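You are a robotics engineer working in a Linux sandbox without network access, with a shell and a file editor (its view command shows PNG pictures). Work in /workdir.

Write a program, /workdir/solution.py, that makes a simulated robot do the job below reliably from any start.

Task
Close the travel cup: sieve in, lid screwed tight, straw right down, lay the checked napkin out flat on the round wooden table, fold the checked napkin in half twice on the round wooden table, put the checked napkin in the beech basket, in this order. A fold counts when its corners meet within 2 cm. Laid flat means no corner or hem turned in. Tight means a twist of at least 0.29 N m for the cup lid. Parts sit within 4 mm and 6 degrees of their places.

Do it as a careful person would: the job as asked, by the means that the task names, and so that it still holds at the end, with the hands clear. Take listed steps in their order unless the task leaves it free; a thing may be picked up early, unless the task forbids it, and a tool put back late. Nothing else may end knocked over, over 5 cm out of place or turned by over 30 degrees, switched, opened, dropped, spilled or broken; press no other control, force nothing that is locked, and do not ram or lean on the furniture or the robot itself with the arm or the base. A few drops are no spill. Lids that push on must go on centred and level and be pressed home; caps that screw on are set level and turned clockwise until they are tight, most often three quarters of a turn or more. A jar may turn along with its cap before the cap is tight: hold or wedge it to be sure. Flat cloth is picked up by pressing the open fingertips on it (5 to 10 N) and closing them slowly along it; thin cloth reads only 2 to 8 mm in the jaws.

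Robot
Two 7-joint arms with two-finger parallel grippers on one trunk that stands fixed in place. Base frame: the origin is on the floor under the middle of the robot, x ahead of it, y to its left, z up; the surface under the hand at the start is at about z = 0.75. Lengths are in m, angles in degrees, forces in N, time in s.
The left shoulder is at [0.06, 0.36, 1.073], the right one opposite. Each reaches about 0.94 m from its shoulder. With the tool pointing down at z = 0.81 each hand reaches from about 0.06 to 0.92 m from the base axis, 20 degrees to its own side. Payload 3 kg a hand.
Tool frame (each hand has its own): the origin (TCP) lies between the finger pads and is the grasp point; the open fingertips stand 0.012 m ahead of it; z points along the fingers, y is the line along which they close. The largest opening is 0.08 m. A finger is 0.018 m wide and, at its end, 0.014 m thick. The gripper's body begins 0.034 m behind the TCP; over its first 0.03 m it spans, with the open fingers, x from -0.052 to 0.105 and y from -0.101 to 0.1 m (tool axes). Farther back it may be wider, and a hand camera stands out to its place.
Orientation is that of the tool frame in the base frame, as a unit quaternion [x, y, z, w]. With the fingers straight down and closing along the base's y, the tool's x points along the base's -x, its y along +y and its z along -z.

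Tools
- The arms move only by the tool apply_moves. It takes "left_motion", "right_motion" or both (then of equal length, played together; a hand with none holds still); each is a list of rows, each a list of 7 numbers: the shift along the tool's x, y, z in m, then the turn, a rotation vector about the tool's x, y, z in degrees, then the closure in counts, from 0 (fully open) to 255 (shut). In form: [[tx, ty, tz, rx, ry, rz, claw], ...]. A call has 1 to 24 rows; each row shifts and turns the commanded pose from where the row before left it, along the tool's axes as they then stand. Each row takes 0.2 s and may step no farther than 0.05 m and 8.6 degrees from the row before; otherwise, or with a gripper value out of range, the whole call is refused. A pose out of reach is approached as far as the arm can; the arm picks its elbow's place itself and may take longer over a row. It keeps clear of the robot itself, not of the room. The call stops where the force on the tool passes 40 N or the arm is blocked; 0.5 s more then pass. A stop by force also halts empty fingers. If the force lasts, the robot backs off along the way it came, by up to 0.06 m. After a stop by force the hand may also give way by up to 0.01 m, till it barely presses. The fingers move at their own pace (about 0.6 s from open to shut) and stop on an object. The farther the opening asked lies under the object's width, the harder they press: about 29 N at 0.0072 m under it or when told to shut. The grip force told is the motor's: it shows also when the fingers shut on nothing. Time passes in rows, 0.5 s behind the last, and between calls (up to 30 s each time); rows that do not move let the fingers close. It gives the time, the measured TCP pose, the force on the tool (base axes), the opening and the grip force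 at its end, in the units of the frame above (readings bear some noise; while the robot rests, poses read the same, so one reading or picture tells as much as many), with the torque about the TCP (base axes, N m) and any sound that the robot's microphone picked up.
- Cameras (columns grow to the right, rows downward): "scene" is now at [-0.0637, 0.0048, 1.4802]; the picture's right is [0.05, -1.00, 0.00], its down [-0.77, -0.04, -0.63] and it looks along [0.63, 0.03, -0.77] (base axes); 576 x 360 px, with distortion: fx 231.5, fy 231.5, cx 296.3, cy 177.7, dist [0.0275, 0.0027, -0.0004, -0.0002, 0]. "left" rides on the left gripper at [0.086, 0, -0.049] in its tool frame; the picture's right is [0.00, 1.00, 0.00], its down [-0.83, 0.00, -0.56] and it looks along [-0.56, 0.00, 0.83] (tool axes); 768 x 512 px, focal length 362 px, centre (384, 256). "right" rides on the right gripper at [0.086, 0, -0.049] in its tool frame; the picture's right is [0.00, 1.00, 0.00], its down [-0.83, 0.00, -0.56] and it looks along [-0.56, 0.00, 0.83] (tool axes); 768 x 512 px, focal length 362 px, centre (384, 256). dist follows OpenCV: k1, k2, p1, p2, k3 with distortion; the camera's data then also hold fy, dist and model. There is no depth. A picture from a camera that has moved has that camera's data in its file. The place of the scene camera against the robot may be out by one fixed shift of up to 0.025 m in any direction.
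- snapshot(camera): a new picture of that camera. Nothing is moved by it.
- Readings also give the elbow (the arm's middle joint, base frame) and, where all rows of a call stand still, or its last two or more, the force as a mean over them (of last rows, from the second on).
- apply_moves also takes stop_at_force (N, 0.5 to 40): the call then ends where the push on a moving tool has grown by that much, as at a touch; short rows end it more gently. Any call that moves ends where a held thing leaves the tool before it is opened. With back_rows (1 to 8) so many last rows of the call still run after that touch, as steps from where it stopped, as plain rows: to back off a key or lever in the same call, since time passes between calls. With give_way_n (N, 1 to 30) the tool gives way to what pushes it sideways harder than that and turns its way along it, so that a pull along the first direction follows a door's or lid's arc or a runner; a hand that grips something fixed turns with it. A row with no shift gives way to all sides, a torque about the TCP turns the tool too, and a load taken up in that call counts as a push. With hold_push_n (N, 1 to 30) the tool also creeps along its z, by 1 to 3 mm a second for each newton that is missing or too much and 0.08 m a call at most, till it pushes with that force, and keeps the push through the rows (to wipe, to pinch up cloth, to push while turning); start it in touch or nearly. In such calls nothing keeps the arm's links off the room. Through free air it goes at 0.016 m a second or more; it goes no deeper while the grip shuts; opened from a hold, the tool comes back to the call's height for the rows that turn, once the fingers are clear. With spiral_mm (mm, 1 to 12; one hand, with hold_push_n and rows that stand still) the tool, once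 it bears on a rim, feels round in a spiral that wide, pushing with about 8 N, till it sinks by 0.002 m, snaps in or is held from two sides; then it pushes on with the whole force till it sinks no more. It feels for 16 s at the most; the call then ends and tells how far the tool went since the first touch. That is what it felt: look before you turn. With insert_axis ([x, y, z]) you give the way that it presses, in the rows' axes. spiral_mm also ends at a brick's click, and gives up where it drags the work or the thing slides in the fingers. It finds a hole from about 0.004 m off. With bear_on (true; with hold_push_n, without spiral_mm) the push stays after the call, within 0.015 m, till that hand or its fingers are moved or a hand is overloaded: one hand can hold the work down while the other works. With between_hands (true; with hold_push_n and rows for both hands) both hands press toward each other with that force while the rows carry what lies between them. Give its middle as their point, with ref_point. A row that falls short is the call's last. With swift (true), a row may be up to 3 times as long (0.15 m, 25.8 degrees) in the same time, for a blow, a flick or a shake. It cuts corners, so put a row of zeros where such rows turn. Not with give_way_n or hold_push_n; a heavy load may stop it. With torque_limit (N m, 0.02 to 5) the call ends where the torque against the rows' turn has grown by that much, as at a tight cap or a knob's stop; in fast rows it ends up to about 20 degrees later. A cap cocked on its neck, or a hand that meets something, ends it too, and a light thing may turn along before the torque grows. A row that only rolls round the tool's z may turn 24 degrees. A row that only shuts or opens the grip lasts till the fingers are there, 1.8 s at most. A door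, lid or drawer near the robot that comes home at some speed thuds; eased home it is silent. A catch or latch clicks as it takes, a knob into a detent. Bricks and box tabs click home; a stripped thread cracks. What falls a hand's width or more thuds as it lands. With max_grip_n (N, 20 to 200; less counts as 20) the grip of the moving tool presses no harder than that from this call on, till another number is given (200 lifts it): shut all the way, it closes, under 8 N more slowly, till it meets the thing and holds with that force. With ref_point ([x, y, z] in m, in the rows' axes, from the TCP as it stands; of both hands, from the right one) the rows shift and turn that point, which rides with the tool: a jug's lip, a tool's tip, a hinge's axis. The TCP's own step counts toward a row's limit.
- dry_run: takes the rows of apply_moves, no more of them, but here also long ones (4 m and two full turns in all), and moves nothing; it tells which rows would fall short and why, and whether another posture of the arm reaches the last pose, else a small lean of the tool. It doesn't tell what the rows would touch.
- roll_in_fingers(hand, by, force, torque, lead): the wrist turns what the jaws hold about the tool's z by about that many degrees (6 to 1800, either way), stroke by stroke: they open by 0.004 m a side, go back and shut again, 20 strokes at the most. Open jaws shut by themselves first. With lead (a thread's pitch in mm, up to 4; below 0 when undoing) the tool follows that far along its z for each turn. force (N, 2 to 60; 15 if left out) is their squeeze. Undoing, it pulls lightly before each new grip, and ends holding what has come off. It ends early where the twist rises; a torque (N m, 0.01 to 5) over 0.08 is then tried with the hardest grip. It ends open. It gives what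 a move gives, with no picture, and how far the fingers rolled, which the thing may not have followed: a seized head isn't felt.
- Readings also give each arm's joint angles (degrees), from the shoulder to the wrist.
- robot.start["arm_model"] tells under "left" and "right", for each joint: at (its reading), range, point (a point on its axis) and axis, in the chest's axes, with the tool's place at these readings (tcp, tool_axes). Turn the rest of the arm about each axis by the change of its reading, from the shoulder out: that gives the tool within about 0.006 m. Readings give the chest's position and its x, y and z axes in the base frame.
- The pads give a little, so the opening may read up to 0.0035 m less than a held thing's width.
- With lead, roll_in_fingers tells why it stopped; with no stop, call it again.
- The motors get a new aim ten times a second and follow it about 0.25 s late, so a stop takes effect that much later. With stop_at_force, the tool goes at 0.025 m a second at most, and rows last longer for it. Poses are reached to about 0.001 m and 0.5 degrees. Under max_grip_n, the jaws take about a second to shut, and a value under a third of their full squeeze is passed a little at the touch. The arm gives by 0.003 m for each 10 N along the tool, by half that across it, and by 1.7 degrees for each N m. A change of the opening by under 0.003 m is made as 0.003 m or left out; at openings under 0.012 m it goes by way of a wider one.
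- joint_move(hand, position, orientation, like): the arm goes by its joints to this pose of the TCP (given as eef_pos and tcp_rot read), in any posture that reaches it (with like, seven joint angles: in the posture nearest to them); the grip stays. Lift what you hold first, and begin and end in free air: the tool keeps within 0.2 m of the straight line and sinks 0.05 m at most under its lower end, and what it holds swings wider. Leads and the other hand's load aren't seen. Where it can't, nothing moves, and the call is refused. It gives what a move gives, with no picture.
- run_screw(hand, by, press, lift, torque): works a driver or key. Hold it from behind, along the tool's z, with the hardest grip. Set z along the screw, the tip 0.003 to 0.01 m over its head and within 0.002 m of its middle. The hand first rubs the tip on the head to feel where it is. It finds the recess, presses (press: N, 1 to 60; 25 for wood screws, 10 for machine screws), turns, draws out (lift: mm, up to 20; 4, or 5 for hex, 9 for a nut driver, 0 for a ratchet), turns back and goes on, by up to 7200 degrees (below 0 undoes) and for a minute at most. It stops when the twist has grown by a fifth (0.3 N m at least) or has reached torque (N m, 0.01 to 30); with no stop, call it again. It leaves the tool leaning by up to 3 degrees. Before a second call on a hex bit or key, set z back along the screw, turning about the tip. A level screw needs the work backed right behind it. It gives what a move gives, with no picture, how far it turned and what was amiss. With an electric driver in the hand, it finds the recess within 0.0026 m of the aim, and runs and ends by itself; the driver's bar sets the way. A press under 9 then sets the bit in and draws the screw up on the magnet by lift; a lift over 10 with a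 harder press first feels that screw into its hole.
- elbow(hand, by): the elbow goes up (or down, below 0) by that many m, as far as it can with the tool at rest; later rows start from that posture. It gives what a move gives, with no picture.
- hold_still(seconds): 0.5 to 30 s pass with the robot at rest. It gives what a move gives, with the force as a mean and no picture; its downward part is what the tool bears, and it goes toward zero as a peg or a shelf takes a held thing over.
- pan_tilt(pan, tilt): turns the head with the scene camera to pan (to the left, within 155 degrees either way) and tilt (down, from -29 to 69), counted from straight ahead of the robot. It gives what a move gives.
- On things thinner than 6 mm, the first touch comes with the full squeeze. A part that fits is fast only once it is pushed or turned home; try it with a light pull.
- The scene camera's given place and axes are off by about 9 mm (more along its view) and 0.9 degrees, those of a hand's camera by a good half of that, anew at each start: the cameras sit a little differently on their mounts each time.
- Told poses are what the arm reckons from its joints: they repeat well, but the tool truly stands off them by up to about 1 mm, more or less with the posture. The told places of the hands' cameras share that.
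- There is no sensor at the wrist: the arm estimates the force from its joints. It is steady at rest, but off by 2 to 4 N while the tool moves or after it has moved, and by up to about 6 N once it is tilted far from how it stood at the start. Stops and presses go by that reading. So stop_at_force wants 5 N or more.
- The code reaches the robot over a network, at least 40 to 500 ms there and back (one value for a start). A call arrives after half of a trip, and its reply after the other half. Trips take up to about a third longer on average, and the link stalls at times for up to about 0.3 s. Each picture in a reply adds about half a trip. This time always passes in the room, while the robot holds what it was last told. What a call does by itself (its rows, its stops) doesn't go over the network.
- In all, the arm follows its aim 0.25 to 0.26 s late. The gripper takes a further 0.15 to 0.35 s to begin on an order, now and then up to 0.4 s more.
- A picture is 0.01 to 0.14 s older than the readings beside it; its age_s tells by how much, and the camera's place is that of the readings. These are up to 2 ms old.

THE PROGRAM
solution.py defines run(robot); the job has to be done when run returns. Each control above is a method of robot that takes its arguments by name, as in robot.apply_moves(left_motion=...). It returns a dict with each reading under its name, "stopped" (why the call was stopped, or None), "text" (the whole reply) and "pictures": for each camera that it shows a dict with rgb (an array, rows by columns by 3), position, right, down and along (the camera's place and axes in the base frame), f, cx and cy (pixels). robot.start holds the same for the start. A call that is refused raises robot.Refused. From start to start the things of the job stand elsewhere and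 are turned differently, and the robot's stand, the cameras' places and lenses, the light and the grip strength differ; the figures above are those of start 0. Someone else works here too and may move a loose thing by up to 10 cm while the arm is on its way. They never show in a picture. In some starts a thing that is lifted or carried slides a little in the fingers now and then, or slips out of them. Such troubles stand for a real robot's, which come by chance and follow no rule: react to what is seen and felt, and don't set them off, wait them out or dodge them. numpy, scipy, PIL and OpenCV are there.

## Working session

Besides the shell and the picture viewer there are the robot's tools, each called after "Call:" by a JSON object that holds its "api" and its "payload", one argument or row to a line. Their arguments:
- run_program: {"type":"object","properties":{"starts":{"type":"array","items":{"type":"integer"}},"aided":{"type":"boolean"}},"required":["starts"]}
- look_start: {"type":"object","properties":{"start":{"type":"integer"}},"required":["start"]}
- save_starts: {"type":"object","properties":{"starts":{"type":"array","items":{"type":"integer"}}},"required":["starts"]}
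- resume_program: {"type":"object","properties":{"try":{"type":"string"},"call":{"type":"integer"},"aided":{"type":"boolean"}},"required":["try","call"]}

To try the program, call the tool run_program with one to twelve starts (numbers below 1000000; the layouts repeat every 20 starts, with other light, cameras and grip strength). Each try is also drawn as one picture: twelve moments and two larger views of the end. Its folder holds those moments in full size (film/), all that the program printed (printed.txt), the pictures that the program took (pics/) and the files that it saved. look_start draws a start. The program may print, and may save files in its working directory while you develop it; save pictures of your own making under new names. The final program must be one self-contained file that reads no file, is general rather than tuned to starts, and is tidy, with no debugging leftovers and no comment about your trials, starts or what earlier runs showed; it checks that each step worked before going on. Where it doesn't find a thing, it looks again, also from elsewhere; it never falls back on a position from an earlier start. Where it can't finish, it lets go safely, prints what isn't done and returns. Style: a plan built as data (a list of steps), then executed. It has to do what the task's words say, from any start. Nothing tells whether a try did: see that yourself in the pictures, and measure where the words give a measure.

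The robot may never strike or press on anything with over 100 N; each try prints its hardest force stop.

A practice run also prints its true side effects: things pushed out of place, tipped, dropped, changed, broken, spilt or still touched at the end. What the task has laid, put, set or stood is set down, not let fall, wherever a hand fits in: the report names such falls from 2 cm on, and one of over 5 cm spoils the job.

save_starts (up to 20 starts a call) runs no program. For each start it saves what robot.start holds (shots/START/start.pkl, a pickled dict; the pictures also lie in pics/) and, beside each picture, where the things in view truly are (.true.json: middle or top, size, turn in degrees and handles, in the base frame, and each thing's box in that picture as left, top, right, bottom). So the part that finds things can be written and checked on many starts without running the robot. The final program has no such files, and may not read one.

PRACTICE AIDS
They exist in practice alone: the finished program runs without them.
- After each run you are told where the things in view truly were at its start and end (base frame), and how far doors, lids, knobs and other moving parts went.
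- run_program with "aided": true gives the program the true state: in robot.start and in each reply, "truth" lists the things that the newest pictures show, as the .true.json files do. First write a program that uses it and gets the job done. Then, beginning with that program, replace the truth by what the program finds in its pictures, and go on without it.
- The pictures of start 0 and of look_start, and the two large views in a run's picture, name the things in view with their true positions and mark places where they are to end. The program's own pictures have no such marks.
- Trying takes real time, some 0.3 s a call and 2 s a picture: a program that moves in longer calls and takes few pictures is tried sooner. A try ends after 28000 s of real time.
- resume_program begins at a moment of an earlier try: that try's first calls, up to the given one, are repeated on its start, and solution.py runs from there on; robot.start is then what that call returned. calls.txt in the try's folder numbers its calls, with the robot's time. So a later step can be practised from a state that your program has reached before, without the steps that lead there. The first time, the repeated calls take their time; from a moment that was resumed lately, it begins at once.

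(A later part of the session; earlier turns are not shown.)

```bash
cd /workdir; wc -l src/*.py; cat src/h_cloth.py
```

```text
    87 src/a_head.py
   266 src/b_vision.py
    63 src/c_things.py
   158 src/d_napkin.py
   227 src/e_arms.py
   140 src/f_scene.py
   313 src/g_cup.py
   688 src/h_cloth.py
    57 src/y_plan.py
    76 src/z_practice.py
  2075 total

# ---------------------------------------------------------------- the napkin's steps

TOUCH = TABLE + 0.016
HELD = TABLE + 0.028
HALF = NAPKIN / 2
BASKET_FLOOR = TABLE + 0.005
CRAMPED = 0.37  # nearer than this to its shoulder, a hand presses unsteadily


def square_outline(long, wide):
    corners = rectangle(long, wide, 0.001)
    return np.vstack([corners[::8], hull(corners, corners[:, :2], 40)[0]])


def side_lengths(quad):
    return length(quad - np.roll(quad, -1, 0))


def best_choice(cost, bounds):
    return differential_evolution(cost, bounds, popsize=8, maxiter=40, tol=0, atol=3e-5, polish=False, seed=0).x


def side_by_side(middle, z, azimuth, half, pitch=0.0, splay=0.0, **more):
    """Waypoints for both hands, abreast of each other and with their cameras outward.

    `pitch` leans the fingers forward; `splay` leans the wrists apart, the right one 3 degrees less than the left.
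    """
    forward, left = unit(azimuth), unit(azimuth + 90)
    leans = {"left": -splay * left, "right": max(splay - 3, 0) * left}
    return {hand: dict(to=at(middle + SIDE[hand] * half * left, z), azimuth=azimuth + 90 * SIDE[hand],
                       lean=pitch * forward + leans[hand], **more) for hand in HANDS}


def by_hand(*stages):
    """Turn stages that give each hand a waypoint into a list of waypoints for each hand."""
    return {hand: [stage[hand] for stage in stages] for hand in stages[0]}


class NapkinWork:
    """Flattens, folds and stows the napkin.

    The work is done in a lane: the free square of the table that lies nearest to the robot.
    """

    CORNER_INSET, DEEP_INSET, CORNER_SPAN = 0.018, 0.04, 0.04
    PINCH_INSET, PINCH_SPAN, PINCH_PUSH = 0.011, 0.049, 14
    END_INSET, END_SPAN, END_PUSH, END_TILT = 0.015, 0.078, 22, 0.7
    SHORT_FLAP, USUAL_FLAP, CARRY, LAY_INSET = 0.048, 0.069, 0.055, 0.013
    LAYING = [(0, 0.35), (0, 0.325), (0.125, 0.2), (0.237, 0.095), (0.293, 0.05), (0.311, 0.035)]
    TENT = [(0.1925, 0.198), (0.1925, 0.168), (0.142, 0.154), (0.122, 0.14), (0.09, 0.108), (0.058, 0.076),
            (0.027, 0.045), (0.009, 0.03), (0, 0.022)]
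    STROKE_PUSH, DRAW_PUSH, DRAW_TILT = 14, 12, 0.8
    OVERHANG, EDGE_LEAN, EDGE_GAP = 0.044, 50, 0.012

    def __init__(self, arms, scene):
        self.arms, self.scene = arms, scene
        self.centre, self.azimuth, self.seen, self.white = None, 0.0, None, {}
        self.fold_azimuth, self.loose_corner, self.floor, self.elbow = 0.0, None, TABLE, ELBOW_UP

    # -- looking

    def lane(self, along, across=0.0, z=TABLE):
        return at(self.centre + along * unit(self.azimuth) + across * unit(self.azimuth + 90), z)

    def choose_lane(self):
        square, near = square_outline(NAPKIN, NAPKIN), self.scene.napkin_place if self.centre is None else self.centre

        def cost(choice):
            gap = self.scene.free(placed(square, np.r_[choice[:2], 0, 0, 0, choice[2]])).min()
            return -min(gap, 0.012) + 0.02 * length(choice[:2]) + 1e-4 * abs(choice[2])

        choice = best_choice(cost, [(near[0] - 0.15, near[0] + 0.15), (near[1] - 0.2, near[1] + 0.2), (-20, 20)])
        self.centre, self.azimuth = at(choice, TABLE), choice[2]

    def napkin_in(self, view, height=0.001, near=None):
        others, colour = (self.scene.bodies().values(), pale) if self.floor == TABLE else ((), unwooden)
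        return Napkin(view, self.scene.napkin_place if near is None else near, others, self.floor + height, colour)

    def look(self, target=None, distance=0.42, height=0.001):
        """Look down on the whole napkin with the right hand, from elsewhere if the first view misses some of it."""
        target = self.lane(0) if target is None else at(target, TABLE)
        self.keep_left_clear()
        self.set_elbow(ELBOW_UP)
        self.seen = None
        for farther in (0.0, 0.05, 0.12):
            sight = looking_at(target, distance + farther, self.azimuth + 180, 24, 10)
            view = self.scene.view_from("right", dict(sight, jaws=OPEN))
            for name in ("tray", "basket", "lid"):
                self.scene.watch(view, name)
            try:
                self.seen = self.napkin_in(view, height)
            except Failed:
                continue
            target = self.scene.napkin_place = self.seen.middle
            if self.seen.whole:
                break
        if self.seen is None:
            raise Failed("the napkin is not to be seen")
        return self.seen

    def keep_left_clear(self):
        rest = self.lane(-0.15, 0.41, 1.0)
        if self.arms.place("left")[1] < rest[1] - 0.02:
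            self.scene.travel("left", dict(to=rest, azimuth=90, lean=LEVEL, jaws=OPEN))

    def set_elbow(self, elbow):
        """Bring the right arm into a posture, unless it has that one and has not drifted far from it."""
        if elbow != self.elbow or abs(self.arms.state["right_joint angles"][2] - elbow[2]) > 70:
            self.scene.travel("right", dict(to=(0.47, -0.46, 1.0), azimuth=270, lean=LEVEL, jaws=OPEN))
            self.arms.swing("right", elbow)
            self.elbow = elbow

    # -- handling

    def land(self, spots, push=8):
        """Set the fingertips down on their spots."""
        for hand, spot in spots.items():
            self.scene.travel(hand, dict(spot, z=TABLE + 0.085))
        self.arms.move({hand: [dict(z=spot["to"][2] + 0.02), dict(z=spot["to"][2], rows=2)]
                        for hand, spot in spots.items()})
        self.arms.press({hand: [dict(rows=4)] for hand in spots}, push)
        if max(self.arms.place(hand)[2] for hand in spots) > TOUCH + self.floor - TABLE + 0.0045:
            raise Failed("something keeps the fingers off the table")

    def slide(self, spot, azimuth, jaws, *way):
        """Draw the cloth over the table under the right hand's fingertips."""
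        self.land({"right": dict(to=at(spot, TOUCH), azimuth=azimuth, lean=LEVEL, jaws=jaws)})
        self.arms.press({"right": [*way, dict(rows=1)]}, 8.5, step=0.012, turn=4)
        self.arms.go("right", dict(z=TABLE + 0.07))

    def take_up(self, spots, closing, push):
        """Land, close the jaws along the cloth and lift it a little; `closing` gives a hand's next waypoints.

        Jaws that stick on a ridge of cloth ease off and close again. If a hand gets no hold, the cloth is put back.
        """
        arms = self.arms
        self.land(spots)
        for _ in range(4):
            if not arms.feel({hand: closing(hand) for hand in spots}, hold_push_n=push, max_grip_n=20):
                break
        arms.each(spots, dict(z=HELD, lean=LEVEL), dict(rows=2), max_grip_n=200)
        for hand in list(spots) * 2:
            if 0.008 < arms.width(hand) < 0.02:
                arms.go(hand, dict(z=TOUCH + 0.003, rows=2), dict(jaws=arms.width(hand) + 0.006), dict(jaws=0),
                        dict(z=HELD, rows=2), dict(rows=2))
        if not self.holds_cloth(spots):
            self.spread(spots)
            raise Failed("the fingers get no hold on the cloth")

    def spread(self, spots):
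        """Put the gathered cloth down and open the jaws along it, back to the spots where they landed."""
        arms = self.arms
        arms.move({hand: [dict(z=spot["to"][2] + 0.003, lean=spot["lean"], rows=2)] for hand, spot in spots.items()})
        arms.press({hand: [dict(rows=3), dict(to=spot["to"][:2], jaws=spot["jaws"], rows=10), dict(rows=2)]
                    for hand, spot in spots.items()}, 8)
        arms.each(spots, dict(z=TABLE + 0.07))

    def holds_cloth(self, hands=HANDS):
        return all(0.0008 < self.arms.width(hand) < 0.012 for hand in hands)

    def check_grip(self, hands=HANDS):
        if not self.holds_cloth(hands):
            raise Failed("the cloth has slipped out of the jaws")

    def scoop(self, hems, inward, span, push=12, tilt=2, z=TOUCH):
        """Take hems: one finger pins the cloth while the other comes from the bare table and gathers it."""
        def closing(hand):
            left = max(self.arms.width(hand) - 0.013, 0)
            gather = dict(jaws=0.013 if left else 0, by=left / 2 * inward, rows=1 + int(left / 0.0045))
            return [gather, dict(jaws=0, by=0.004 * inward * (self.arms.width(hand) > 0.005)), dict(rows=2)]

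        spots = {}
        for hand, hem in hems.items():
            spot = reaching(hand, at(hem + (span / 2 - 0.003) * inward, z), heading(inward) + 90 * SIDE[hand],
                            np.cross(inward, UP), 0.004)
            spots[hand] = dict(spot, lean=spot["lean"] + tilt * inward, jaws=span)
        self.take_up(spots, closing, push)

    def draw_top(self, hem):
        """Pin the lower layers at a hem with one finger and draw the top layer up to it with the other."""
        way, obstacles = min(hem.short - 0.004, 0.04), self.scene.obstacles()
        place = at(hem.place - (hem.short + 0.019) / 2 * hem.outward, TOUCH + 0.001 + self.floor - TABLE)
        spots = [reaching("right", place, heading(hem.outward) + turn, np.cross(hem.outward, UP), 0.004)
                 for turn in (-90, 90)]
        spots = [dict(spot, lean=spot["lean"] - self.DRAW_TILT * hem.outward, jaws=hem.short + 0.014) for spot in spots]
        spot = max(spots, key=lambda spot: min(clearance(obstacles, spot), 0.006)
                   - 1e-5 * abs(wrap(spot["azimuth"] - MID_AZIMUTH["right"])))
        if clearance(obstacles, spot) > 0.003:
            self.land({"right": spot}, self.DRAW_PUSH)
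            draw = dict(jaws=spot["jaws"] - way, by=way / 2 * hem.outward, rows=1 + int(way / 0.003))
            self.arms.feel({"right": [draw, dict(rows=2)]}, hold_push_n=self.DRAW_PUSH, max_grip_n=20)
            self.arms.go("right", dict(by=0.05 * UP))

    def even_out(self, hems):
        """Draw the top layer out wherever it ends short; `hems` looks how the layers meet."""
        for _ in range(3):
            hem = max(hems(), key=lambda hem: hem.short)
            if hem.short < 0.014:
                break
            self.draw_top(hem)

    def between_hands(self):
        """The middle between the hands, the direction square to their line, and half their spacing."""
        left, right = map(self.arms.place, HANDS)
        return (left + right) / 2, heading(left - right) - 90, length(left - right) / 2

    def carrying(self, keys, step, hinged=False):
        """Waypoints for both hands through keys of (middle, height, azimuth, half spacing), leaning as reach asks."""
        keys = np.array([np.r_[middle[:2], rest] for middle, *rest in keys])
        ways = {hand: [] for hand in HANDS}
        for before, after in zip(keys, keys[1:]):
            count = 1 + int((length((after - before)[:3]) + 0.003 * abs(after - before)[3]) / step)
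            for key in np.linspace(before, after, count + 1)[1:]:
                for hand, pose in side_by_side(at(key), *key[2:]).items():
                    ways[hand].append(reaching(hand, pose["to"], pose["azimuth"], unit(key[3]) if hinged else None))
        return ways

    def carry(self, *keys, step=0.025, hinged=False):
        self.arms.move(self.carrying(keys, step, hinged), step=1.5 * step)
        self.check_grip()

    def lift_off(self):
        self.arms.move({hand: [dict(by=0.05 * UP), dict(by=0.09 * UP + 0.04 * unit(self.azimuth + 135 * SIDE[hand]))]
                        for hand in HANDS})

    # -- laying it out flat

    def open_corner(self, napkin, hand, partner=None):
        """The open corner that suits a hand best; with a partner, one to the right of it along the same hem."""
        corners = [corner for corner in napkin.corners() if corner.doubt < 0.48]
        if partner is not None:
            corners = [corner for corner in corners if (corner.white_hems - partner.white_hems) % 2
                       and (partner.tip - corner.tip) @ unit(self.azimuth + 90) > 0.2
                       and length(partner.tip - corner.tip) < NAPKIN + 0.02]
        if not corners:
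            raise Failed("no corner of the napkin lies open")
        best = self.lane(-HALF, SIDE[hand] * HALF)
        return min(corners, key=lambda corner: length(corner.tip - best) + corner.doubt / 3)

    def draw_out(self, corner):
        """Draw a corner out of the heap, to where the left hand can take it."""
        spot, toward = corner.tip + 0.028 * unit(corner.inward), unit(self.azimuth + 105)
        way = 0.0
        while self.scene.free(spot + way * toward) > 0.03 and (way < 0.108 or spare_reach(
                "left", dict(to=spot + way * toward + 0.01 * UP, azimuth=60, lean=LEVEL)) < 0.012):
            way += 0.005
        self.slide(spot, corner.inward - 90, 0.012, dict(by=way * toward))

    def take_corner(self, hand, corner, inset):
        inward = corner.inward + 45 * SIDE[hand]
        self.scoop({hand: corner.tip + inset * unit(inward - 90 * SIDE[hand])}, unit(inward), self.CORNER_SPAN)

    def take_from_heap(self, napkin):
        """Give the hands two corners of the crumpled napkin; returns how far in from them they hold the hem."""
        self.draw_out(self.open_corner(napkin, "left"))
        napkin = self.look()
        first = self.open_corner(napkin, "left")
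        sight = looking_at(at(self.open_corner(napkin, "right", first).tip, TABLE), 0.30, self.azimuth + 230, 20, 8)
        self.scene.travel("right", dict(to=self.lane(-0.02, -0.2, 1.0), azimuth=self.azimuth + 230))
        self.take_corner("left", first, self.CORNER_INSET)
        for _ in range(3):
            second = self.open_corner(self.napkin_in(self.scene.view_from("right", sight)), "right", first)
            with suppress(Failed):
                self.take_corner("right", second, self.CORNER_INSET)
                break
        return self.CORNER_INSET, self.CORNER_INSET

    def take_near_corners(self, napkin):
        """The same for a napkin that lies open. The left hand holds farther in, so that a tucked tip hangs free."""
        insets = self.DEEP_INSET, self.CORNER_INSET
        self.scene.travel("right", dict(to=self.lane(-0.02, -0.2, 1.0), azimuth=self.azimuth + 230))
        for hand, tip, inset in zip(HANDS, napkin.quad(self.azimuth)[::-1], insets):
            own = [corner for corner in napkin.corners() if corner.doubt < 0.48 and length(corner.tip - tip) < 0.04]
            self.take_corner(hand, own[0] if own else Corner(tip, self.azimuth - 45 * SIDE[hand], 0, 1.0), inset)
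        return insets

    def drape(self, left_inset, right_inset):
        """Lift the held hem till the napkin hangs free, then lay it down from its far hem toward the robot."""
        arms, azimuth = self.arms, self.azimuth
        half, across = HALF - (left_inset + right_inset) / 2, (right_inset - left_inset) / 2
        middle, start, now = self.between_hands()
        top, apart = (self.lane(-0.06), TABLE + 0.37, azimuth), min(half - 0.012 - now, 0.02)
< truncated lines 296-459 >
... in np.linspace(0, 1, 10)[1:]:
            straight = start[0] + share * (goal[0] - start[0])
            places = grid(straight, 0.06 * (share < 1), 0.004).reshape(-1, 3)
            turned = placed(outline, [0, 0, 0, 0, 0, start[1] + share * turn])
            gaps = self.scene.free(places[:, None] + turned, overhang).min(1)
            worth = np.minimum(gaps, 0.012) - 0.1 * length(places - straight)
            way.append(dict(to=places[worth.argmax(), :2], turn=turn / 9))
        self.slide(start[0], start[1] + grip_turn, OPEN, *way)

    def turn_strip(self, napkin):
        """Turn the strip end on to the robot and slide it to where both hands can fold it."""
        obstacles = self.scene.obstacles()
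        obstacles = obstacles[length((obstacles - self.centre)[:, :2]) < 0.35]
        along, across, skew, _ = best_choice(
            lambda c: self.fold_cost(self.lane(c[0], c[1]), self.azimuth + c[2], c[3], obstacles),
            [(-0.04, 0.17), (-0.09, 0.09), (-12, 12), (0, 0.2)])
        start = (napkin.quad(self.fold_azimuth).mean(0), self.fold_azimuth)
        goal = self.scene.napkin_place, self.fold_azimuth = self.lane(along, across), self.azimuth + skew
        self.glide(square_outline(NAPKIN + 0.01, HALF + 0.005), start, goal, 270)

    def fold_twice(self):
        """Take the strip's near end by both corners and lay it on the far end."""
        self.turn_strip(self.seen)
        self.take_end(self.look())
        grips = self.lay_end(*self.carry_over())
        self.keep_left_clear()
        for share in (0.5, 0.96, 0):
            self.unroll((1 - share) * grips["right"] + share * grips["left"])

    def take_end(self, napkin):
        """Scoop up the strip's near end and draw it back as far as the fold needs."""
        far_left, far_right, near_right, near_left = quad = napkin.quad(self.fold_azimuth)
        azimuth = self.fold_azimuth = heading(far_left + far_right - near_left - near_right)
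        forward, left, obstacles = unit(azimuth), unit(azimuth + 90), self.scene.obstacles()
        drag = min(np.arange(0, 0.2, 0.004), key=lambda drag: self.fold_cost(quad.mean(0), azimuth, drag, obstacles))
        hems = {}
        for hand, corner in (("right", near_right), ("left", near_left)):
            outward = SIDE[hand] * left
            side = napkin.edge(corner + 0.04 * (forward - outward), outward, 0.035)
            hems[hand] = napkin.edge(side - self.END_INSET * outward, -forward)
        self.set_elbow(ELBOW_OUT)
        self.scoop(hems, forward, self.END_SPAN, self.END_PUSH, self.END_TILT, TOUCH + 0.001)
        middle, start, half = self.between_hands()
        self.arms.move(by_hand(side_by_side(middle - 0.3 * drag * forward, HELD, start, half - 0.0005, 0, 5),
                               side_by_side(middle - drag * forward, HELD, start, half - 0.0005, -6, 6)), step=0.015)
        self.scene.napkin_place, self.loose_corner = quad.mean(0) - drag * forward, far_right - drag * forward

    def see_far_corner(self):
        """Bring the strip's far right corner up to date from the right hand's camera."""
        self.check_grip()
        with suppress(Failed):
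            napkin = self.napkin_in(self.scene.view("right"), 0.003, self.loose_corner)
            self.loose_corner = napkin.tip(self.loose_corner, unit(self.fold_azimuth - 45))

    def gathered(self, hand):
        """How much cloth the jaws have gathered, give or take whole checks, by the pattern ahead of them."""
        forward, inward = unit(self.fold_azimuth), unit(self.fold_azimuth - 90 * SIDE[hand])
        ahead = at(self.arms.place(hand), TABLE + 0.003) + 0.06 * forward - 0.008 * inward
        return -seam(self.scene.view(hand), ahead, forward, inward, not self.white["left"]) - 0.06

    def over_far_end(self, flap, stagger, back, z, pitch, splay, **more):
        """Waypoints that far back from where the held end is to be pinned: a flap's length short of the far end.

        The left hand is ahead of the right one by the stagger. Both keep room for opening their jaws.
        """
        forward, left, obstacles = unit(self.fold_azimuth), unit(self.fold_azimuth + 90), self.scene.obstacles()
        half = np.sqrt(self.between_hands()[2] ** 2 - stagger ** 2 / 4)
        middle = self.loose_corner - (flap + back) * forward + (self.LAY_INSET + half) * left
        poses = side_by_side(middle, z, self.fold_azimuth, half, pitch, splay, **more)
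        poses["left"]["to"] += stagger * forward
        for pose in list(poses.values()) * 10:
            if clearance(obstacles, dict(pose, to=pose["to"] + 0.02 * forward, jaws=0.04)) < 0.003:
                pose["to"] -= 0.003 * forward
        return poses

    def carry_over(self):
        """Carry the held end over the strip; returns the flap and the stagger that will make the two ends meet.

        A flap is the cloth that the jaws have gathered. What is left of the strip tells how many checks it holds.
        """
        arms, (middle, start, half), azimuth = self.arms, self.between_hands(), self.fold_azimuth
        taut, gathered = {hand: at(arms.place(hand)) for hand in HANDS}, {hand: self.gathered(hand) for hand in HANDS}
        over, forward = partial(self.over_far_end, self.USUAL_FLAP, 0), unit(azimuth)
        arms.move(by_hand(side_by_side(middle + 0.01 * forward, HELD + 0.007, start, half, -6, 6),
                          side_by_side(middle + self.CARRY * forward, HELD + self.CARRY, start, half, 0, 6),
                          over(self.CARRY, TOUCH + self.CARRY, 0, 6), over(0.03, TOUCH + 0.035, 4, 4),
                          {hand: dict(rows=2) for hand in HANDS}), step=0.015)
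        self.see_far_corner()
        rest = at(self.loose_corner) + self.END_INSET * unit(azimuth + 90) - taut["right"]
        self.fold_azimuth += np.clip(wrap(heading(rest) - azimuth), -6, 6)
        flap = (NAPKIN - length(rest) + wrap(gathered["right"], NAPKIN - length(rest), CHECK)) / 2
        longer = wrap(gathered["left"], max(0.058, flap - 0.012), CHECK) - flap
        stagger = (taut["left"] - taut["right"]) @ unit(self.fold_azimuth) - 2 * longer
        return flap + 0.001, np.clip(stagger, -0.026, 0.026) * (abs(longer) > 0.008)

    def lay_end(self, flap, stagger):
        """Pin the held end down, anew if the strip has shifted under it, and let go; returns where the hands were."""
        arms, forward, over = self.arms, unit(self.fold_azimuth), partial(self.over_far_end, flap, stagger)
        for _ in range(3):
            arms.move(by_hand(over(0.035, TOUCH + 0.038, 4, 4), over(0.001, TOUCH + 0.005, 4, 3),
                              over(0, TOUCH + 0.003, 4, 3, rows=2)), step=0.015)
            arms.press({hand: [dict(rows=4)] for hand in HANDS}, 6)
            self.see_far_corner()
            if length((over(0, TOUCH, 4, 3)["right"]["to"] - arms.place("right"))[:2]) < 0.0065:
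                break
            arms.each(HANDS, dict(by=0.008 * UP))
        grips = {hand: arms.place(hand) for hand in HANDS}
        opening = [dict(jaws=0.04, by=0.019 * forward + 0.001 * UP, rows=4), dict(rows=2)]
        arms.press({hand: opening for hand in HANDS}, 6)
        arms.each(HANDS, dict(z=TOUCH + 0.009, rows=2), dict(z=TOUCH + 0.06), step=0.015)
        self.lift_off()
        return grips

    def unroll(self, place):
        """Lay the gathered hem out: one finger pins the cloth while the other strokes on, and so up to the hem."""
        arms, azimuth, forward = self.arms, self.fold_azimuth, unit(self.fold_azimuth)
        hem = np.clip((self.loose_corner - place) @ forward - 0.008, 0.035, 0.076)

        def stance(z, behind, ahead, pitch, rows=1):
            """The waypoint with the two fingers that far ahead of the place, and leaning forward by the pitch."""
            slope, jaws = np.sin(np.radians(pitch)), ahead - behind
            shift = (behind + jaws / 2 - 0.012 * slope) * forward + (jaws / 2 + 0.01) * abs(slope) * UP
            return dict(to=at(place, z) + shift, azimuth=azimuth - 90, lean=pitch * forward, jaws=jaws, rows=rows)

        start = (-0.05, -0.046, 0.8)
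        stroke = [(-0.05, -0.015, 0.8, 4), (-0.05, 0.03, 10, 6), (-0.05, 0.03, 10), (-0.05, 0.03, 0, 3)]
        step = [(-0.05, 0.03, -5, 2), (0, 0.03, -8, 5), (0, 0.03, -8), (0, 0.03, 0.8, 2)]
        iron = [(0, hem, 0.8, 4), (0, hem, -1, 2), (0, hem, -1, 3)]
        self.land({"right": stance(TOUCH + 0.003, *start)}, self.STROKE_PUSH)
        z = arms.aim["right"][2] - stance(0, *start)["to"][2]
        arms.press({"right": [stance(z, *key) for key in stroke + step + iron]}, self.STROKE_PUSH)
        arms.go("right", dict(by=0.01 * UP), dict(z=TOUCH + 0.06))

    def packet(self):
        """Look down on the napkin folded twice; returns its quad, with its own four corners at the second place."""
        napkin = self.look(self.loose_corner + 0.1 * unit(self.fold_azimuth + 135), 0.36, 0.005)
        quad = napkin.quad(self.fold_azimuth)
        self.loose_corner, self.fold_azimuth = quad[1], heading(quad[3] - quad[1]) - 135
        return quad

    def packet_hems(self):
        """How the layers meet at the loose corners of the napkin folded twice."""
        tip, white = self.packet()[1], (not self.white["left"], not self.white["far"])
        return self.seen.hems(tip, (self.fold_azimuth + 180, self.fold_azimuth + 90), white)

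    def is_packet(self):
        return side_lengths(self.packet()).max() < HALF + 0.04 and self.seen.checks >= 20

    def packet_corners_meet(self):
        """Whether the top layer neither ends short nor, by the packet's size, hides the others."""
        along, across = (hem.short for hem in self.packet_hems())
        sides = side_lengths(self.seen.quad(self.fold_azimuth)) - HALF
        return np.hypot(max(along, 2 * (sides[1] - 0.0035)), max(across, sides[0] - 0.002)) < 0.024

    # -- into the basket

    def stow(self):
        """Take the packet by its four corners together and lay it along a diagonal of the basket."""
        if self.floor != TABLE:
            raise Failed("the napkin lies askew in the basket")
        self.find_basket()
        edge, inward = self.slide_to_edge(self.packet())
        self.take_at_edge(edge, inward)
        self.lay_in_basket(inward)

    def find_basket(self):
        scene = self.scene
        sight = looking_at(scene.place("basket"), 0.36, self.azimuth + 180, 24, 10)
        if not scene.refind([scene.view_from("right", sight)], "basket"):
            raise Failed("the basket is not to be seen")

    def under_edge(self, edge, inward, out, height, jaws=OPEN, **more):
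        """The waypoint with the right hand's lower fingertip that far outside the table's edge and above it."""
        pose = dict(azimuth=inward + 90, lean=self.EDGE_LEAN * unit(inward), jaws=jaws, **more)
        tip = edge - out * unit(inward) + height * UP
        return dict(pose, to=tip + tool_axes(pose["azimuth"], pose["lean"]) @ (0, jaws / 2, -0.012))

    def slide_to_edge(self, quad):
        """Slide the packet till its loose corners hang over the table's edge; returns that place and the way in."""
        table, square = self.scene.place("table"), square_outline(HALF + 0.008, HALF + 0.008)
        to_middle, toward = length(quad[1] - quad.mean(0)), heading(SHOULDER["right"] - table)

        def layout(bearing, skew):
            edge, inward = table + TABLE_RADIUS * unit(bearing), bearing - 180 + skew
            return edge, inward, edge + (to_middle - self.OVERHANG) * unit(inward)

        def cost(choice):
            edge, inward, middle = layout(*choice)
            room = self.scene.free(placed(square, np.r_[middle, 0, 0, inward - 135]), 0.08).min()
            reach = spare_reach("right", self.under_edge(edge, inward, 0.045, 0))
            return -min(room, 0.012) - 0.15 * min(reach, 0.08) + 5e-5 * abs(choice[1])

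        edge, inward, middle = layout(*best_choice(cost, [(toward % 360 + 5, toward % 360 + 45), (-10, 18)]))
        start, goal = (quad.mean(0), self.fold_azimuth), (middle, wrap(inward - 135, self.fold_azimuth - 90))
        self.glide(square, start, goal, 225, 0.08)
        self.scene.napkin_place, self.fold_azimuth = goal
        self.loose_corner = middle - to_middle * unit(inward)
        return edge, inward

    def take_at_edge(self, edge, inward):
        """Hook the lower finger under the hanging corners, raise them and shut the jaws on them."""
        arms, at_edge = self.arms, partial(self.under_edge, edge, inward)
        self.scene.travel("right", dict(to=edge + 0.2 * UP + 0.05 * unit(inward), azimuth=inward + 90, jaws=OPEN))
        arms.swing("right", ELBOW_IN, at_edge(0.03, 0.11))
        arms.go("right", at_edge(0.045, 0.05), at_edge(0.048, -0.052), dict(rows=1))
        arms.feel({"right": [at_edge(0.007, -0.052)]}, stop_at_force=6)
        arms.go("right", at_edge(0.008, -0.03), at_edge(0.01, -0.012), at_edge(self.EDGE_GAP, 0.002), dict(rows=1),
                step=0.008)
        arms.go("right", at_edge(self.EDGE_GAP, 0.002, 0.013, rows=10), at_edge(self.EDGE_GAP, 0.002, 0), dict(rows=2),
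                max_grip_n=200)
        arms.go("right", dict(by=0.04 * UP + 0.005 * unit(inward)), step=0.015)
        self.check_grip(["right"])

    def lay_in_basket(self, inward):
        arms, basket, flap = self.arms, self.scene.place("basket"), self.OVERHANG - self.EDGE_GAP
        hang = HALF * np.sqrt(2) - flap + 0.004
        top, near = TOUCH + hang, flap - 0.105

        def laying(azimuth):
            return [reaching("right", at(basket + along * unit(azimuth), z), azimuth + 90) for along, z in (
                (0.135, top + 0.055), (0.135, top), (near + 0.025, TABLE + 0.055), (near, TABLE + 0.035))]

        azimuth = wrap(self.scene.poses["basket"][5] + 45, inward, 90)
        arms.go("right", dict(by=0.5 * hang * unit(inward), z=top + 0.05, lean=LEVEL), dict(rows=3), step=0.02)
        way = laying(azimuth)
        arms.go("right", way[0], dict(rows=4), *way[1:], step=0.015, turn=5)
        self.check_grip(["right"])
        arms.go("right", dict(jaws=0.022, by=-0.009 * unit(azimuth), rows=5), dict(by=-0.022 * unit(azimuth), rows=4),
                dict(rows=1), dict(z=TABLE + 0.1))
        self.floor, self.scene.napkin_place = BASKET_FLOOR, basket
        self.loose_corner, self.fold_azimuth = basket - 0.12 * unit(azimuth), azimuth - 135

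    def is_stowed(self):
        return self.is_packet() and self.scene.outside("basket", self.seen.outline).max() < -0.002

    def let_go(self):
        """Set down whatever cloth the hands hold, open them and raise them."""
        arms = self.arms
        for hand in HANDS:
            if 0.0008 < arms.width(hand) < 0.02 and arms.aim[hand][2] > HELD + 0.03:
                arms.feel({hand: [dict(z=HELD + 0.03)]}, stop_at_force=10)
        arms.feel({hand: [dict(jaws=0.05), dict(rows=3), dict(z=max(arms.aim[hand][2], 0.88))] for hand in HANDS})
```

```bash
cd /workdir; cat src/y_plan.py; cat tools/L.sh tools/says.sh tools/build.sh; cat tmp/common.py
```

```text
# ---------------------------------------------------------------- the plan

# A step that `spoils` may undo the one before it when it fails; the plan then goes back as far as is needed.
Step = namedtuple("Step", "name do check let_go tries spoils", defaults=(False,))


def make_plan(scene, cup, napkin):
    even_strip, even_packet = partial(napkin.even_out, napkin.strip_hems), partial(napkin.even_out, napkin.packet_hems)
    return [
        Step("find the things", scene.survey, scene.is_known, lambda: None, 3),
        Step("put the sieve in", partial(cup.seat, "sieve"), partial(cup.is_seated, "sieve"), cup.let_go, 6),
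        Step("set the lid on", partial(cup.seat, "lid"), partial(cup.is_seated, "lid"), cup.let_go, 6),
        Step("screw the lid tight", cup.screw_lid, cup.is_lid_tight, cup.let_go, 5),
        Step("put the straw right down", cup.insert_straw, cup.is_straw_down, cup.let_go, 6),
        Step("lay the napkin out flat", napkin.flatten, napkin.is_flat, napkin.let_go, 6),
        Step("fold the napkin once", napkin.fold_once, napkin.is_strip, napkin.let_go, 4, True),
        Step("even out the napkin's first fold", even_strip, napkin.strip_corners_meet, napkin.let_go, 2),
        Step("fold the napkin twice", napkin.fold_twice, napkin.is_packet, napkin.let_go, 3, True),
        Step("even out the napkin's second fold", even_packet, napkin.packet_corners_meet, napkin.let_go, 2),
        Step("put the napkin in the basket", napkin.stow, napkin.is_stowed, napkin.let_go, 3, True),
        Step("even out the stowed napkin", even_packet, napkin.packet_corners_meet, napkin.let_go, 2),
    ]


def execute(plan, troubles):
    """Work through the plan; returns the names of the steps that are not done."""
    def still_holds(step):
        with suppress(*troubles):
            return step.check()

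    failures, index = Counter(), 0
    while index < len(plan):
        step = plan[index]
        try:
            step.do()
            if not step.check():
                raise Failed("it does not look right")
            index += 1
        except troubles as trouble:
            print(f"Could not {step.name}: {trouble}")
            with suppress(*troubles):
                step.let_go()
            failures[step.name] += 1
            if failures[step.name] == step.tries:
                break
            while plan[index].spoils and not still_holds(plan[index - 1]):
                index -= 1
    return [step.name for step in plan[index:]]


def run(robot):
    arms = Arms(robot)
    scene = Scene(arms)
    undone = execute(make_plan(scene, CupWork(arms, scene), NapkinWork(arms, scene)), (Failed, robot.Refused))
    print("Not done: " + "; ".join(undone) if undone else "The job is done.")
#!/bin/bash
# L.sh RUN start from to [width] [q]
grep -v '^  ' /workdir/runs/$1_start$2/log.txt | sed 's/<_run_code.*main//; s/<_run_code[<_a-z]*//' | awk -v a=$3 -v b=$4 '/^#/{n=substr($1,2)+0} n>=a&&n<=b' | if [ -n "$6" ]; then cat; else sed 's/ q\[[-0-9,]*\]//g'; fi | cut -c1-${5:-200}
#!/bin/bash
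for d in /workdir/runs/$1_start*; do echo "== ${d##*start}: $(grep -h '^SAY\|^HEMS\|^SIDES' $d/log.txt | sed 's/^SAY //; s/^SIDES /S/; s/^HEMS \(\[[^]]*\]\).*/h\1/' | tail -n +2 | tr '\n' ' ' | cut -c1-${2:-900})"; done
#!/bin/bash
# build.sh [experiment file] : solution.py from src parts (+ practice wrapper and experiment)
cd /workdir
if [ -n "$1" ]; then cat src/[a-y]_*.py src/z_practice.py $1 > solution.py; else cat src/[a-y]_*.py > solution.py; fi
python3 -m py_compile solution.py && wc -l solution.py

def virtual(scene):
    ob=scene.obstacles
    def obstacles(*but):
        keep=dict(scene.poses); real=ob(*but)
        if 'cup' not in keep: return real
        for nm,z in(('sieve',.889),('lid',.893),('straw',.948)): scene.poses[nm]=np.r_[at(scene.place('cup'),z),0,0,0]
        both=np.vstack([ob(*but),real[real[:,2]>.9]]); scene.poses.update(keep); return both
    scene.obstacles=obstacles; scene.watch=lambda *a:None
def instrument(n,spy,arms):
    co,sf,ga,fl=n.carry_over,n.see_far_corner,n.gathered,n.is_flat
    def gathered(h): g=ga(h); say(h[0],mm([wrap(g,.058,CHECK)])); return g
    def carry_over():
        az=n.fold_azimuth; r=co(); say('flap,stag',mm(r),'psi',round(n.fold_azimuth-az,1)); return r
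    def see():
        sf(); f=unit(n.fold_azimuth); v=n.loose_corner-arms.place('right'); say('d',mm([v@f,v@np.cross(UP,f)]))
    def flat():
        ok=fl(); say('BL',mm([n.seen.bluntness(c) for c in n.seen.quad(n.azimuth)]),n.seen.checks); return ok
    n.carry_over,n.see_far_corner,n.gathered,n.is_flat=carry_over,see,gathered,flat
```

```bash
cd /workdir; sed -n 296,460p src/h_cloth.py
```

```text
        arms.each(HANDS, dict(jaws=0.06, by=-0.025 * unit(azimuth), rows=5), dict(rows=1), dict(z=TABLE + 0.06),
                  step=0.01)
        self.lift_off()

    def draw_smooth(self):
        """Draw the napkin by its far hem into the middle of the lane, and a little at least."""
        far_left, far_right = self.look().quad(self.azimuth)[:2]
        far, forward = (far_left + far_right) / 2, unit(self.azimuth)
        pull = self.lane(HALF) - far
        pull += max(0.02 - pull @ forward, 0) * forward
        skew = wrap(heading(far_left - far_right) - 90 - self.azimuth)
        self.slide(far - 0.03 * forward, self.azimuth + 180, OPEN, dict(by=at(pull), turn=-skew, rows=2))

    def flatten(self):
        self.choose_lane()
        napkin = self.look()
        take = self.take_near_corners if napkin.area > 0.8 * NAPKIN ** 2 else self.take_from_heap
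        self.drape(*take(napkin))
        self.draw_smooth()

    def is_flat(self):
        napkin = self.look()
        tips = np.array([corner.tip for corner in napkin.corners() if corner.doubt < 0.6]).reshape(-1, 3)
        quad = napkin.quad(self.azimuth)
        sharp = all(length(tips - corner).min(initial=1) < 0.0135 and napkin.bluntness(corner) < 0.0072
                    for corner in quad)
        return sharp and napkin.checks >= 98 and side_lengths(quad).min() > NAPKIN - 0.015

    # -- the first fold

    def midline_spots(self, napkin):
        """Where the hands pinch the two ends of the line that halves the napkin."""
        far_left, far_right, near_right, near_left = napkin.quad(self.azimuth)
        left, back = normed(far_left + near_left - far_right - near_right), normed(near_left - far_left)
        self.white = {"far": napkin.has_white_hem(-back), "left": napkin.has_white_hem(left)}
        ends = {}
        for hand, far, near in (("left", far_left, near_left), ("right", far_right, near_right)):
            outward, along = SIDE[hand] * left, normed(near - far)
            end = napkin.edge((far + near) / 2 - 0.04 * outward, outward)
            ends[hand] = end + seam(napkin.view, end, along, -outward, self.white["far"], napkin.others) * along
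        left = normed(ends["left"] - ends["right"])
        return {hand: dict(to=at(end - self.PINCH_INSET * SIDE[hand] * left, TOUCH + 0.001),
                           azimuth=heading(SIDE[hand] * left), lean=LEVEL, jaws=self.PINCH_SPAN)
                for hand, end in ends.items()}

    def margins(self, stages, obstacles):
        """The least reach to spare and the least room from the things about that the hands have at these waypoints."""
        poses = [pair for stage in stages for pair in stage.items()]
        return min(spare_reach(*pair) for pair in poses), min(clearance(obstacles, pose) for _, pose in poses)

    def tent_curve(self, along, across, skew):
        """The keys by which the napkin, hanging from its midline, is laid down that far from the usual place."""
        azimuth, end = self.azimuth + skew, self.lane(along - HALF + 0.0025, across)
        return [(end + ahead * unit(azimuth), TABLE + height, azimuth) for ahead, height in self.TENT]

    def tent_cost(self, along, across, skew, obstacles):
        curve = self.tent_curve(along, across, skew)
        end, _, azimuth = curve[-1]
        stages = [{hand: dict(reaching(hand, pose["to"], pose["azimuth"], unit(azimuth)), jaws=0)
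                   for hand, pose in side_by_side(*key, HALF - self.PINCH_INSET).items()} for key in curve]
        pitches = np.array([pose["lean"] @ unit(azimuth) for stage in stages for pose in stage.values()])
        strip = placed(square_outline(HALF, NAPKIN), np.r_[end + 0.055 * unit(azimuth), 0, 0, azimuth])
        gap = min(*self.margins(stages, obstacles), self.scene.free(strip, 0.015).min())
        return (-min(gap, 0.008) + 0.01 * (abs(along) + abs(across))
                + 1e-4 * (abs(skew) + 0.5 * pitches.max() - 2 * min(pitches.min() + 8, 0)))

    def draw_within_reach(self):
        """Slide the flat napkin toward the robot as far as the hands need to get at its midline."""
        forward, obstacles, spots = unit(self.azimuth), self.scene.obstacles(), self.midline_spots(self.seen)

        def worth(back):
            stage = {hand: dict(spot, to=spot["to"] - back * forward) for hand, spot in spots.items()}
            return min(0.003, *self.margins([stage], obstacles)) - back / 15

        back = max(np.arange(0, 0.1, 0.005), key=worth)
        if back:
            spot = self.seen.quad(self.azimuth)[2:].mean(0) + 0.03 * forward
            while min(spare_reach("right", dict(to=at(spot - back * forward, TOUCH), azimuth=180, lean=LEVEL)),
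                      self.scene.free(spot - back * forward)) < 0.005:
                spot += 0.005 * forward
            self.slide(spot, self.azimuth + 180, OPEN, dict(by=-back * forward, rows=2))
            self.look()

    def pinch_midline(self):
        spots = self.midline_spots(self.seen)
        if length((spots["right"]["to"] - SHOULDER["right"])[:2]) < CRAMPED + 0.08:
            self.set_elbow(ELBOW_OUT)
        self.take_up(dict(reversed(spots.items())), lambda hand: [dict(jaws=0), dict(rows=2)], self.PINCH_PUSH)

    def fold_once(self):
        """Lift the napkin by its midline, so that both halves hang alike, and lay it down toward the robot."""
        arms, obstacles = self.arms, self.scene.obstacles()
        self.draw_within_reach()
        curve = self.tent_curve(*best_choice(lambda choice: self.tent_cost(*choice, obstacles),
                                             [(-0.03, 0.06), (-0.03, 0.03), (-12, 12)]))
        self.pinch_midline()
        middle, start, half = self.between_hands()
        curve, half = [(*key, half - 0.0005) for key in curve], half - 0.0005
        forward = unit(curve[0][2])
        self.carry((middle, HELD, start, half), (middle, curve[0][1], start, half), curve[0], step=0.02, hinged=True)
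        arms.each(HANDS, dict(rows=3))
        self.carry(*curve, step=0.015, hinged=True)
        arms.each(HANDS, dict(jaws=0.03, by=-0.013 * forward - 0.001 * UP, rows=3),
                  dict(by=-self.PINCH_SPAN / 3 * forward + 0.003 * UP, rows=2), dict(z=TABLE + 0.05), step=0.012)
        self.lift_off()
        self.fold_azimuth, self.scene.napkin_place = curve[0][2] + 90, curve[-1][0] + HALF / 3 * forward

    def strip_hems(self):
        """How the layers meet at the two open corners of the napkin folded once."""
        napkin, white = self.look(self.scene.napkin_place, 0.35, 0.002), self.white
        _, far, near, _ = napkin.quad(self.fold_azimuth)
        along = self.fold_azimuth = heading(far - near)
        self.loose_corner = far
        return (napkin.hems(far, (along + 90, along + 180), (white["far"], white["left"]))
                + napkin.hems(near, (along + 90, along), (white["far"], not white["left"])))

    def is_strip(self):
        napkin = self.look(self.scene.napkin_place, 0.35, 0.002)
        return napkin.area < 0.62 * NAPKIN ** 2 and napkin.checks >= 40

    def strip_corners_meet(self):
        """Whether the top layer neither ends short nor, by the strip's size, hides the other."""
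        short = max(hem.short for hem in self.strip_hems())
        far, right, near, _ = side_lengths(self.seen.quad(self.fold_azimuth))
        return short < 0.021 and abs(right - NAPKIN) < 0.022 and max(far, near) < HALF + 0.016

    # -- the second fold

    def fold_stages(self, near, azimuth, drag):
        """The hands' waypoints that matter when the strip's end at `near` is scooped, drawn back and carried over."""
        half, start, end = HALF / 2 + 0.005 - self.END_INSET, self.USUAL_FLAP - drag, NAPKIN - drag - self.SHORT_FLAP
        stages = [(-0.005, TOUCH, 0, 0, 0), (0.036, TOUCH, 0, 0, OPEN), (start, HELD, -8, 6, 0),
                  (start + self.CARRY, HELD + self.CARRY, 0, 6, 0), (end - 0.075, TOUCH + self.CARRY, 0, 6, 0),
                  (end, TOUCH, 6, 3, 0), (end + 0.02, TOUCH, 8, 3, 0.04), (end + 0.02, TOUCH + 0.05, 8, 3, 0.04)]
        return [side_by_side(near + along * unit(azimuth), z, azimuth, half, pitch, splay, jaws=jaws)
                for along, z, pitch, splay, jaws in stages]

    def fold_cost(self, middle, azimuth, drag, obstacles):
        forward = unit(azimuth)
        strip = placed(square_outline(NAPKIN + 0.01, HALF + 0.005), np.r_[middle, 0, 0, azimuth])
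        end = middle + (HALF / 2 - drag) * forward
        packet = placed(square_outline(HALF + 0.01, HALF + 0.01), np.r_[end, 0, 0, azimuth])
        stages = self.fold_stages(middle - HALF * forward, azimuth, drag)
        reach, room = self.margins(stages, obstacles)
        ease = 0.008 + 0.2 * (length((stages[0]["right"]["to"] - SHOULDER["right"])[:2]) - CRAMPED)
        gaps = np.minimum([self.scene.free(np.vstack([strip, packet])).min(), reach, room - 0.008, ease], 0.008)
        return -gaps.sum() + 0.025 * drag - 0.018 * middle[0] + 1e-4 * abs(azimuth - self.azimuth)

    def glide(self, outline, start, goal, grip_turn, overhang=0.02):
        """Slide the folded cloth past the things about; `start` and `goal` each give its middle and its azimuth."""
        way, turn = [], goal[1] - start[1]
        for share in np.linspace(0, 1, 10)[1:]:
            straight = start[0] + share * (goal[0] - start[0])
            places = grid(straight, 0.06 * (share < 1), 0.004).reshape(-1, 3)
            turned = placed(outline, [0, 0, 0, 0, 0, start[1] + share * turn])
            gaps = self.scene.free(places[:, None] + turned, overhang).min(1)
            worth = np.minimum(gaps, 0.012) - 0.1 * length(places - straight)
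            way.append(dict(to=places[worth.argmax(), :2], turn=turn / 9))
        self.slide(start[0], start[1] + grip_turn, OPEN, *way)

    def turn_strip(self, napkin):
        """Turn the strip end on to the robot and slide it to where both hands can fold it."""
        obstacles = self.scene.obstacles()
        obstacles = obstacles[length((obstacles - self.centre)[:, :2]) < 0.35]
        along, across, skew, _ = best_choice(
```

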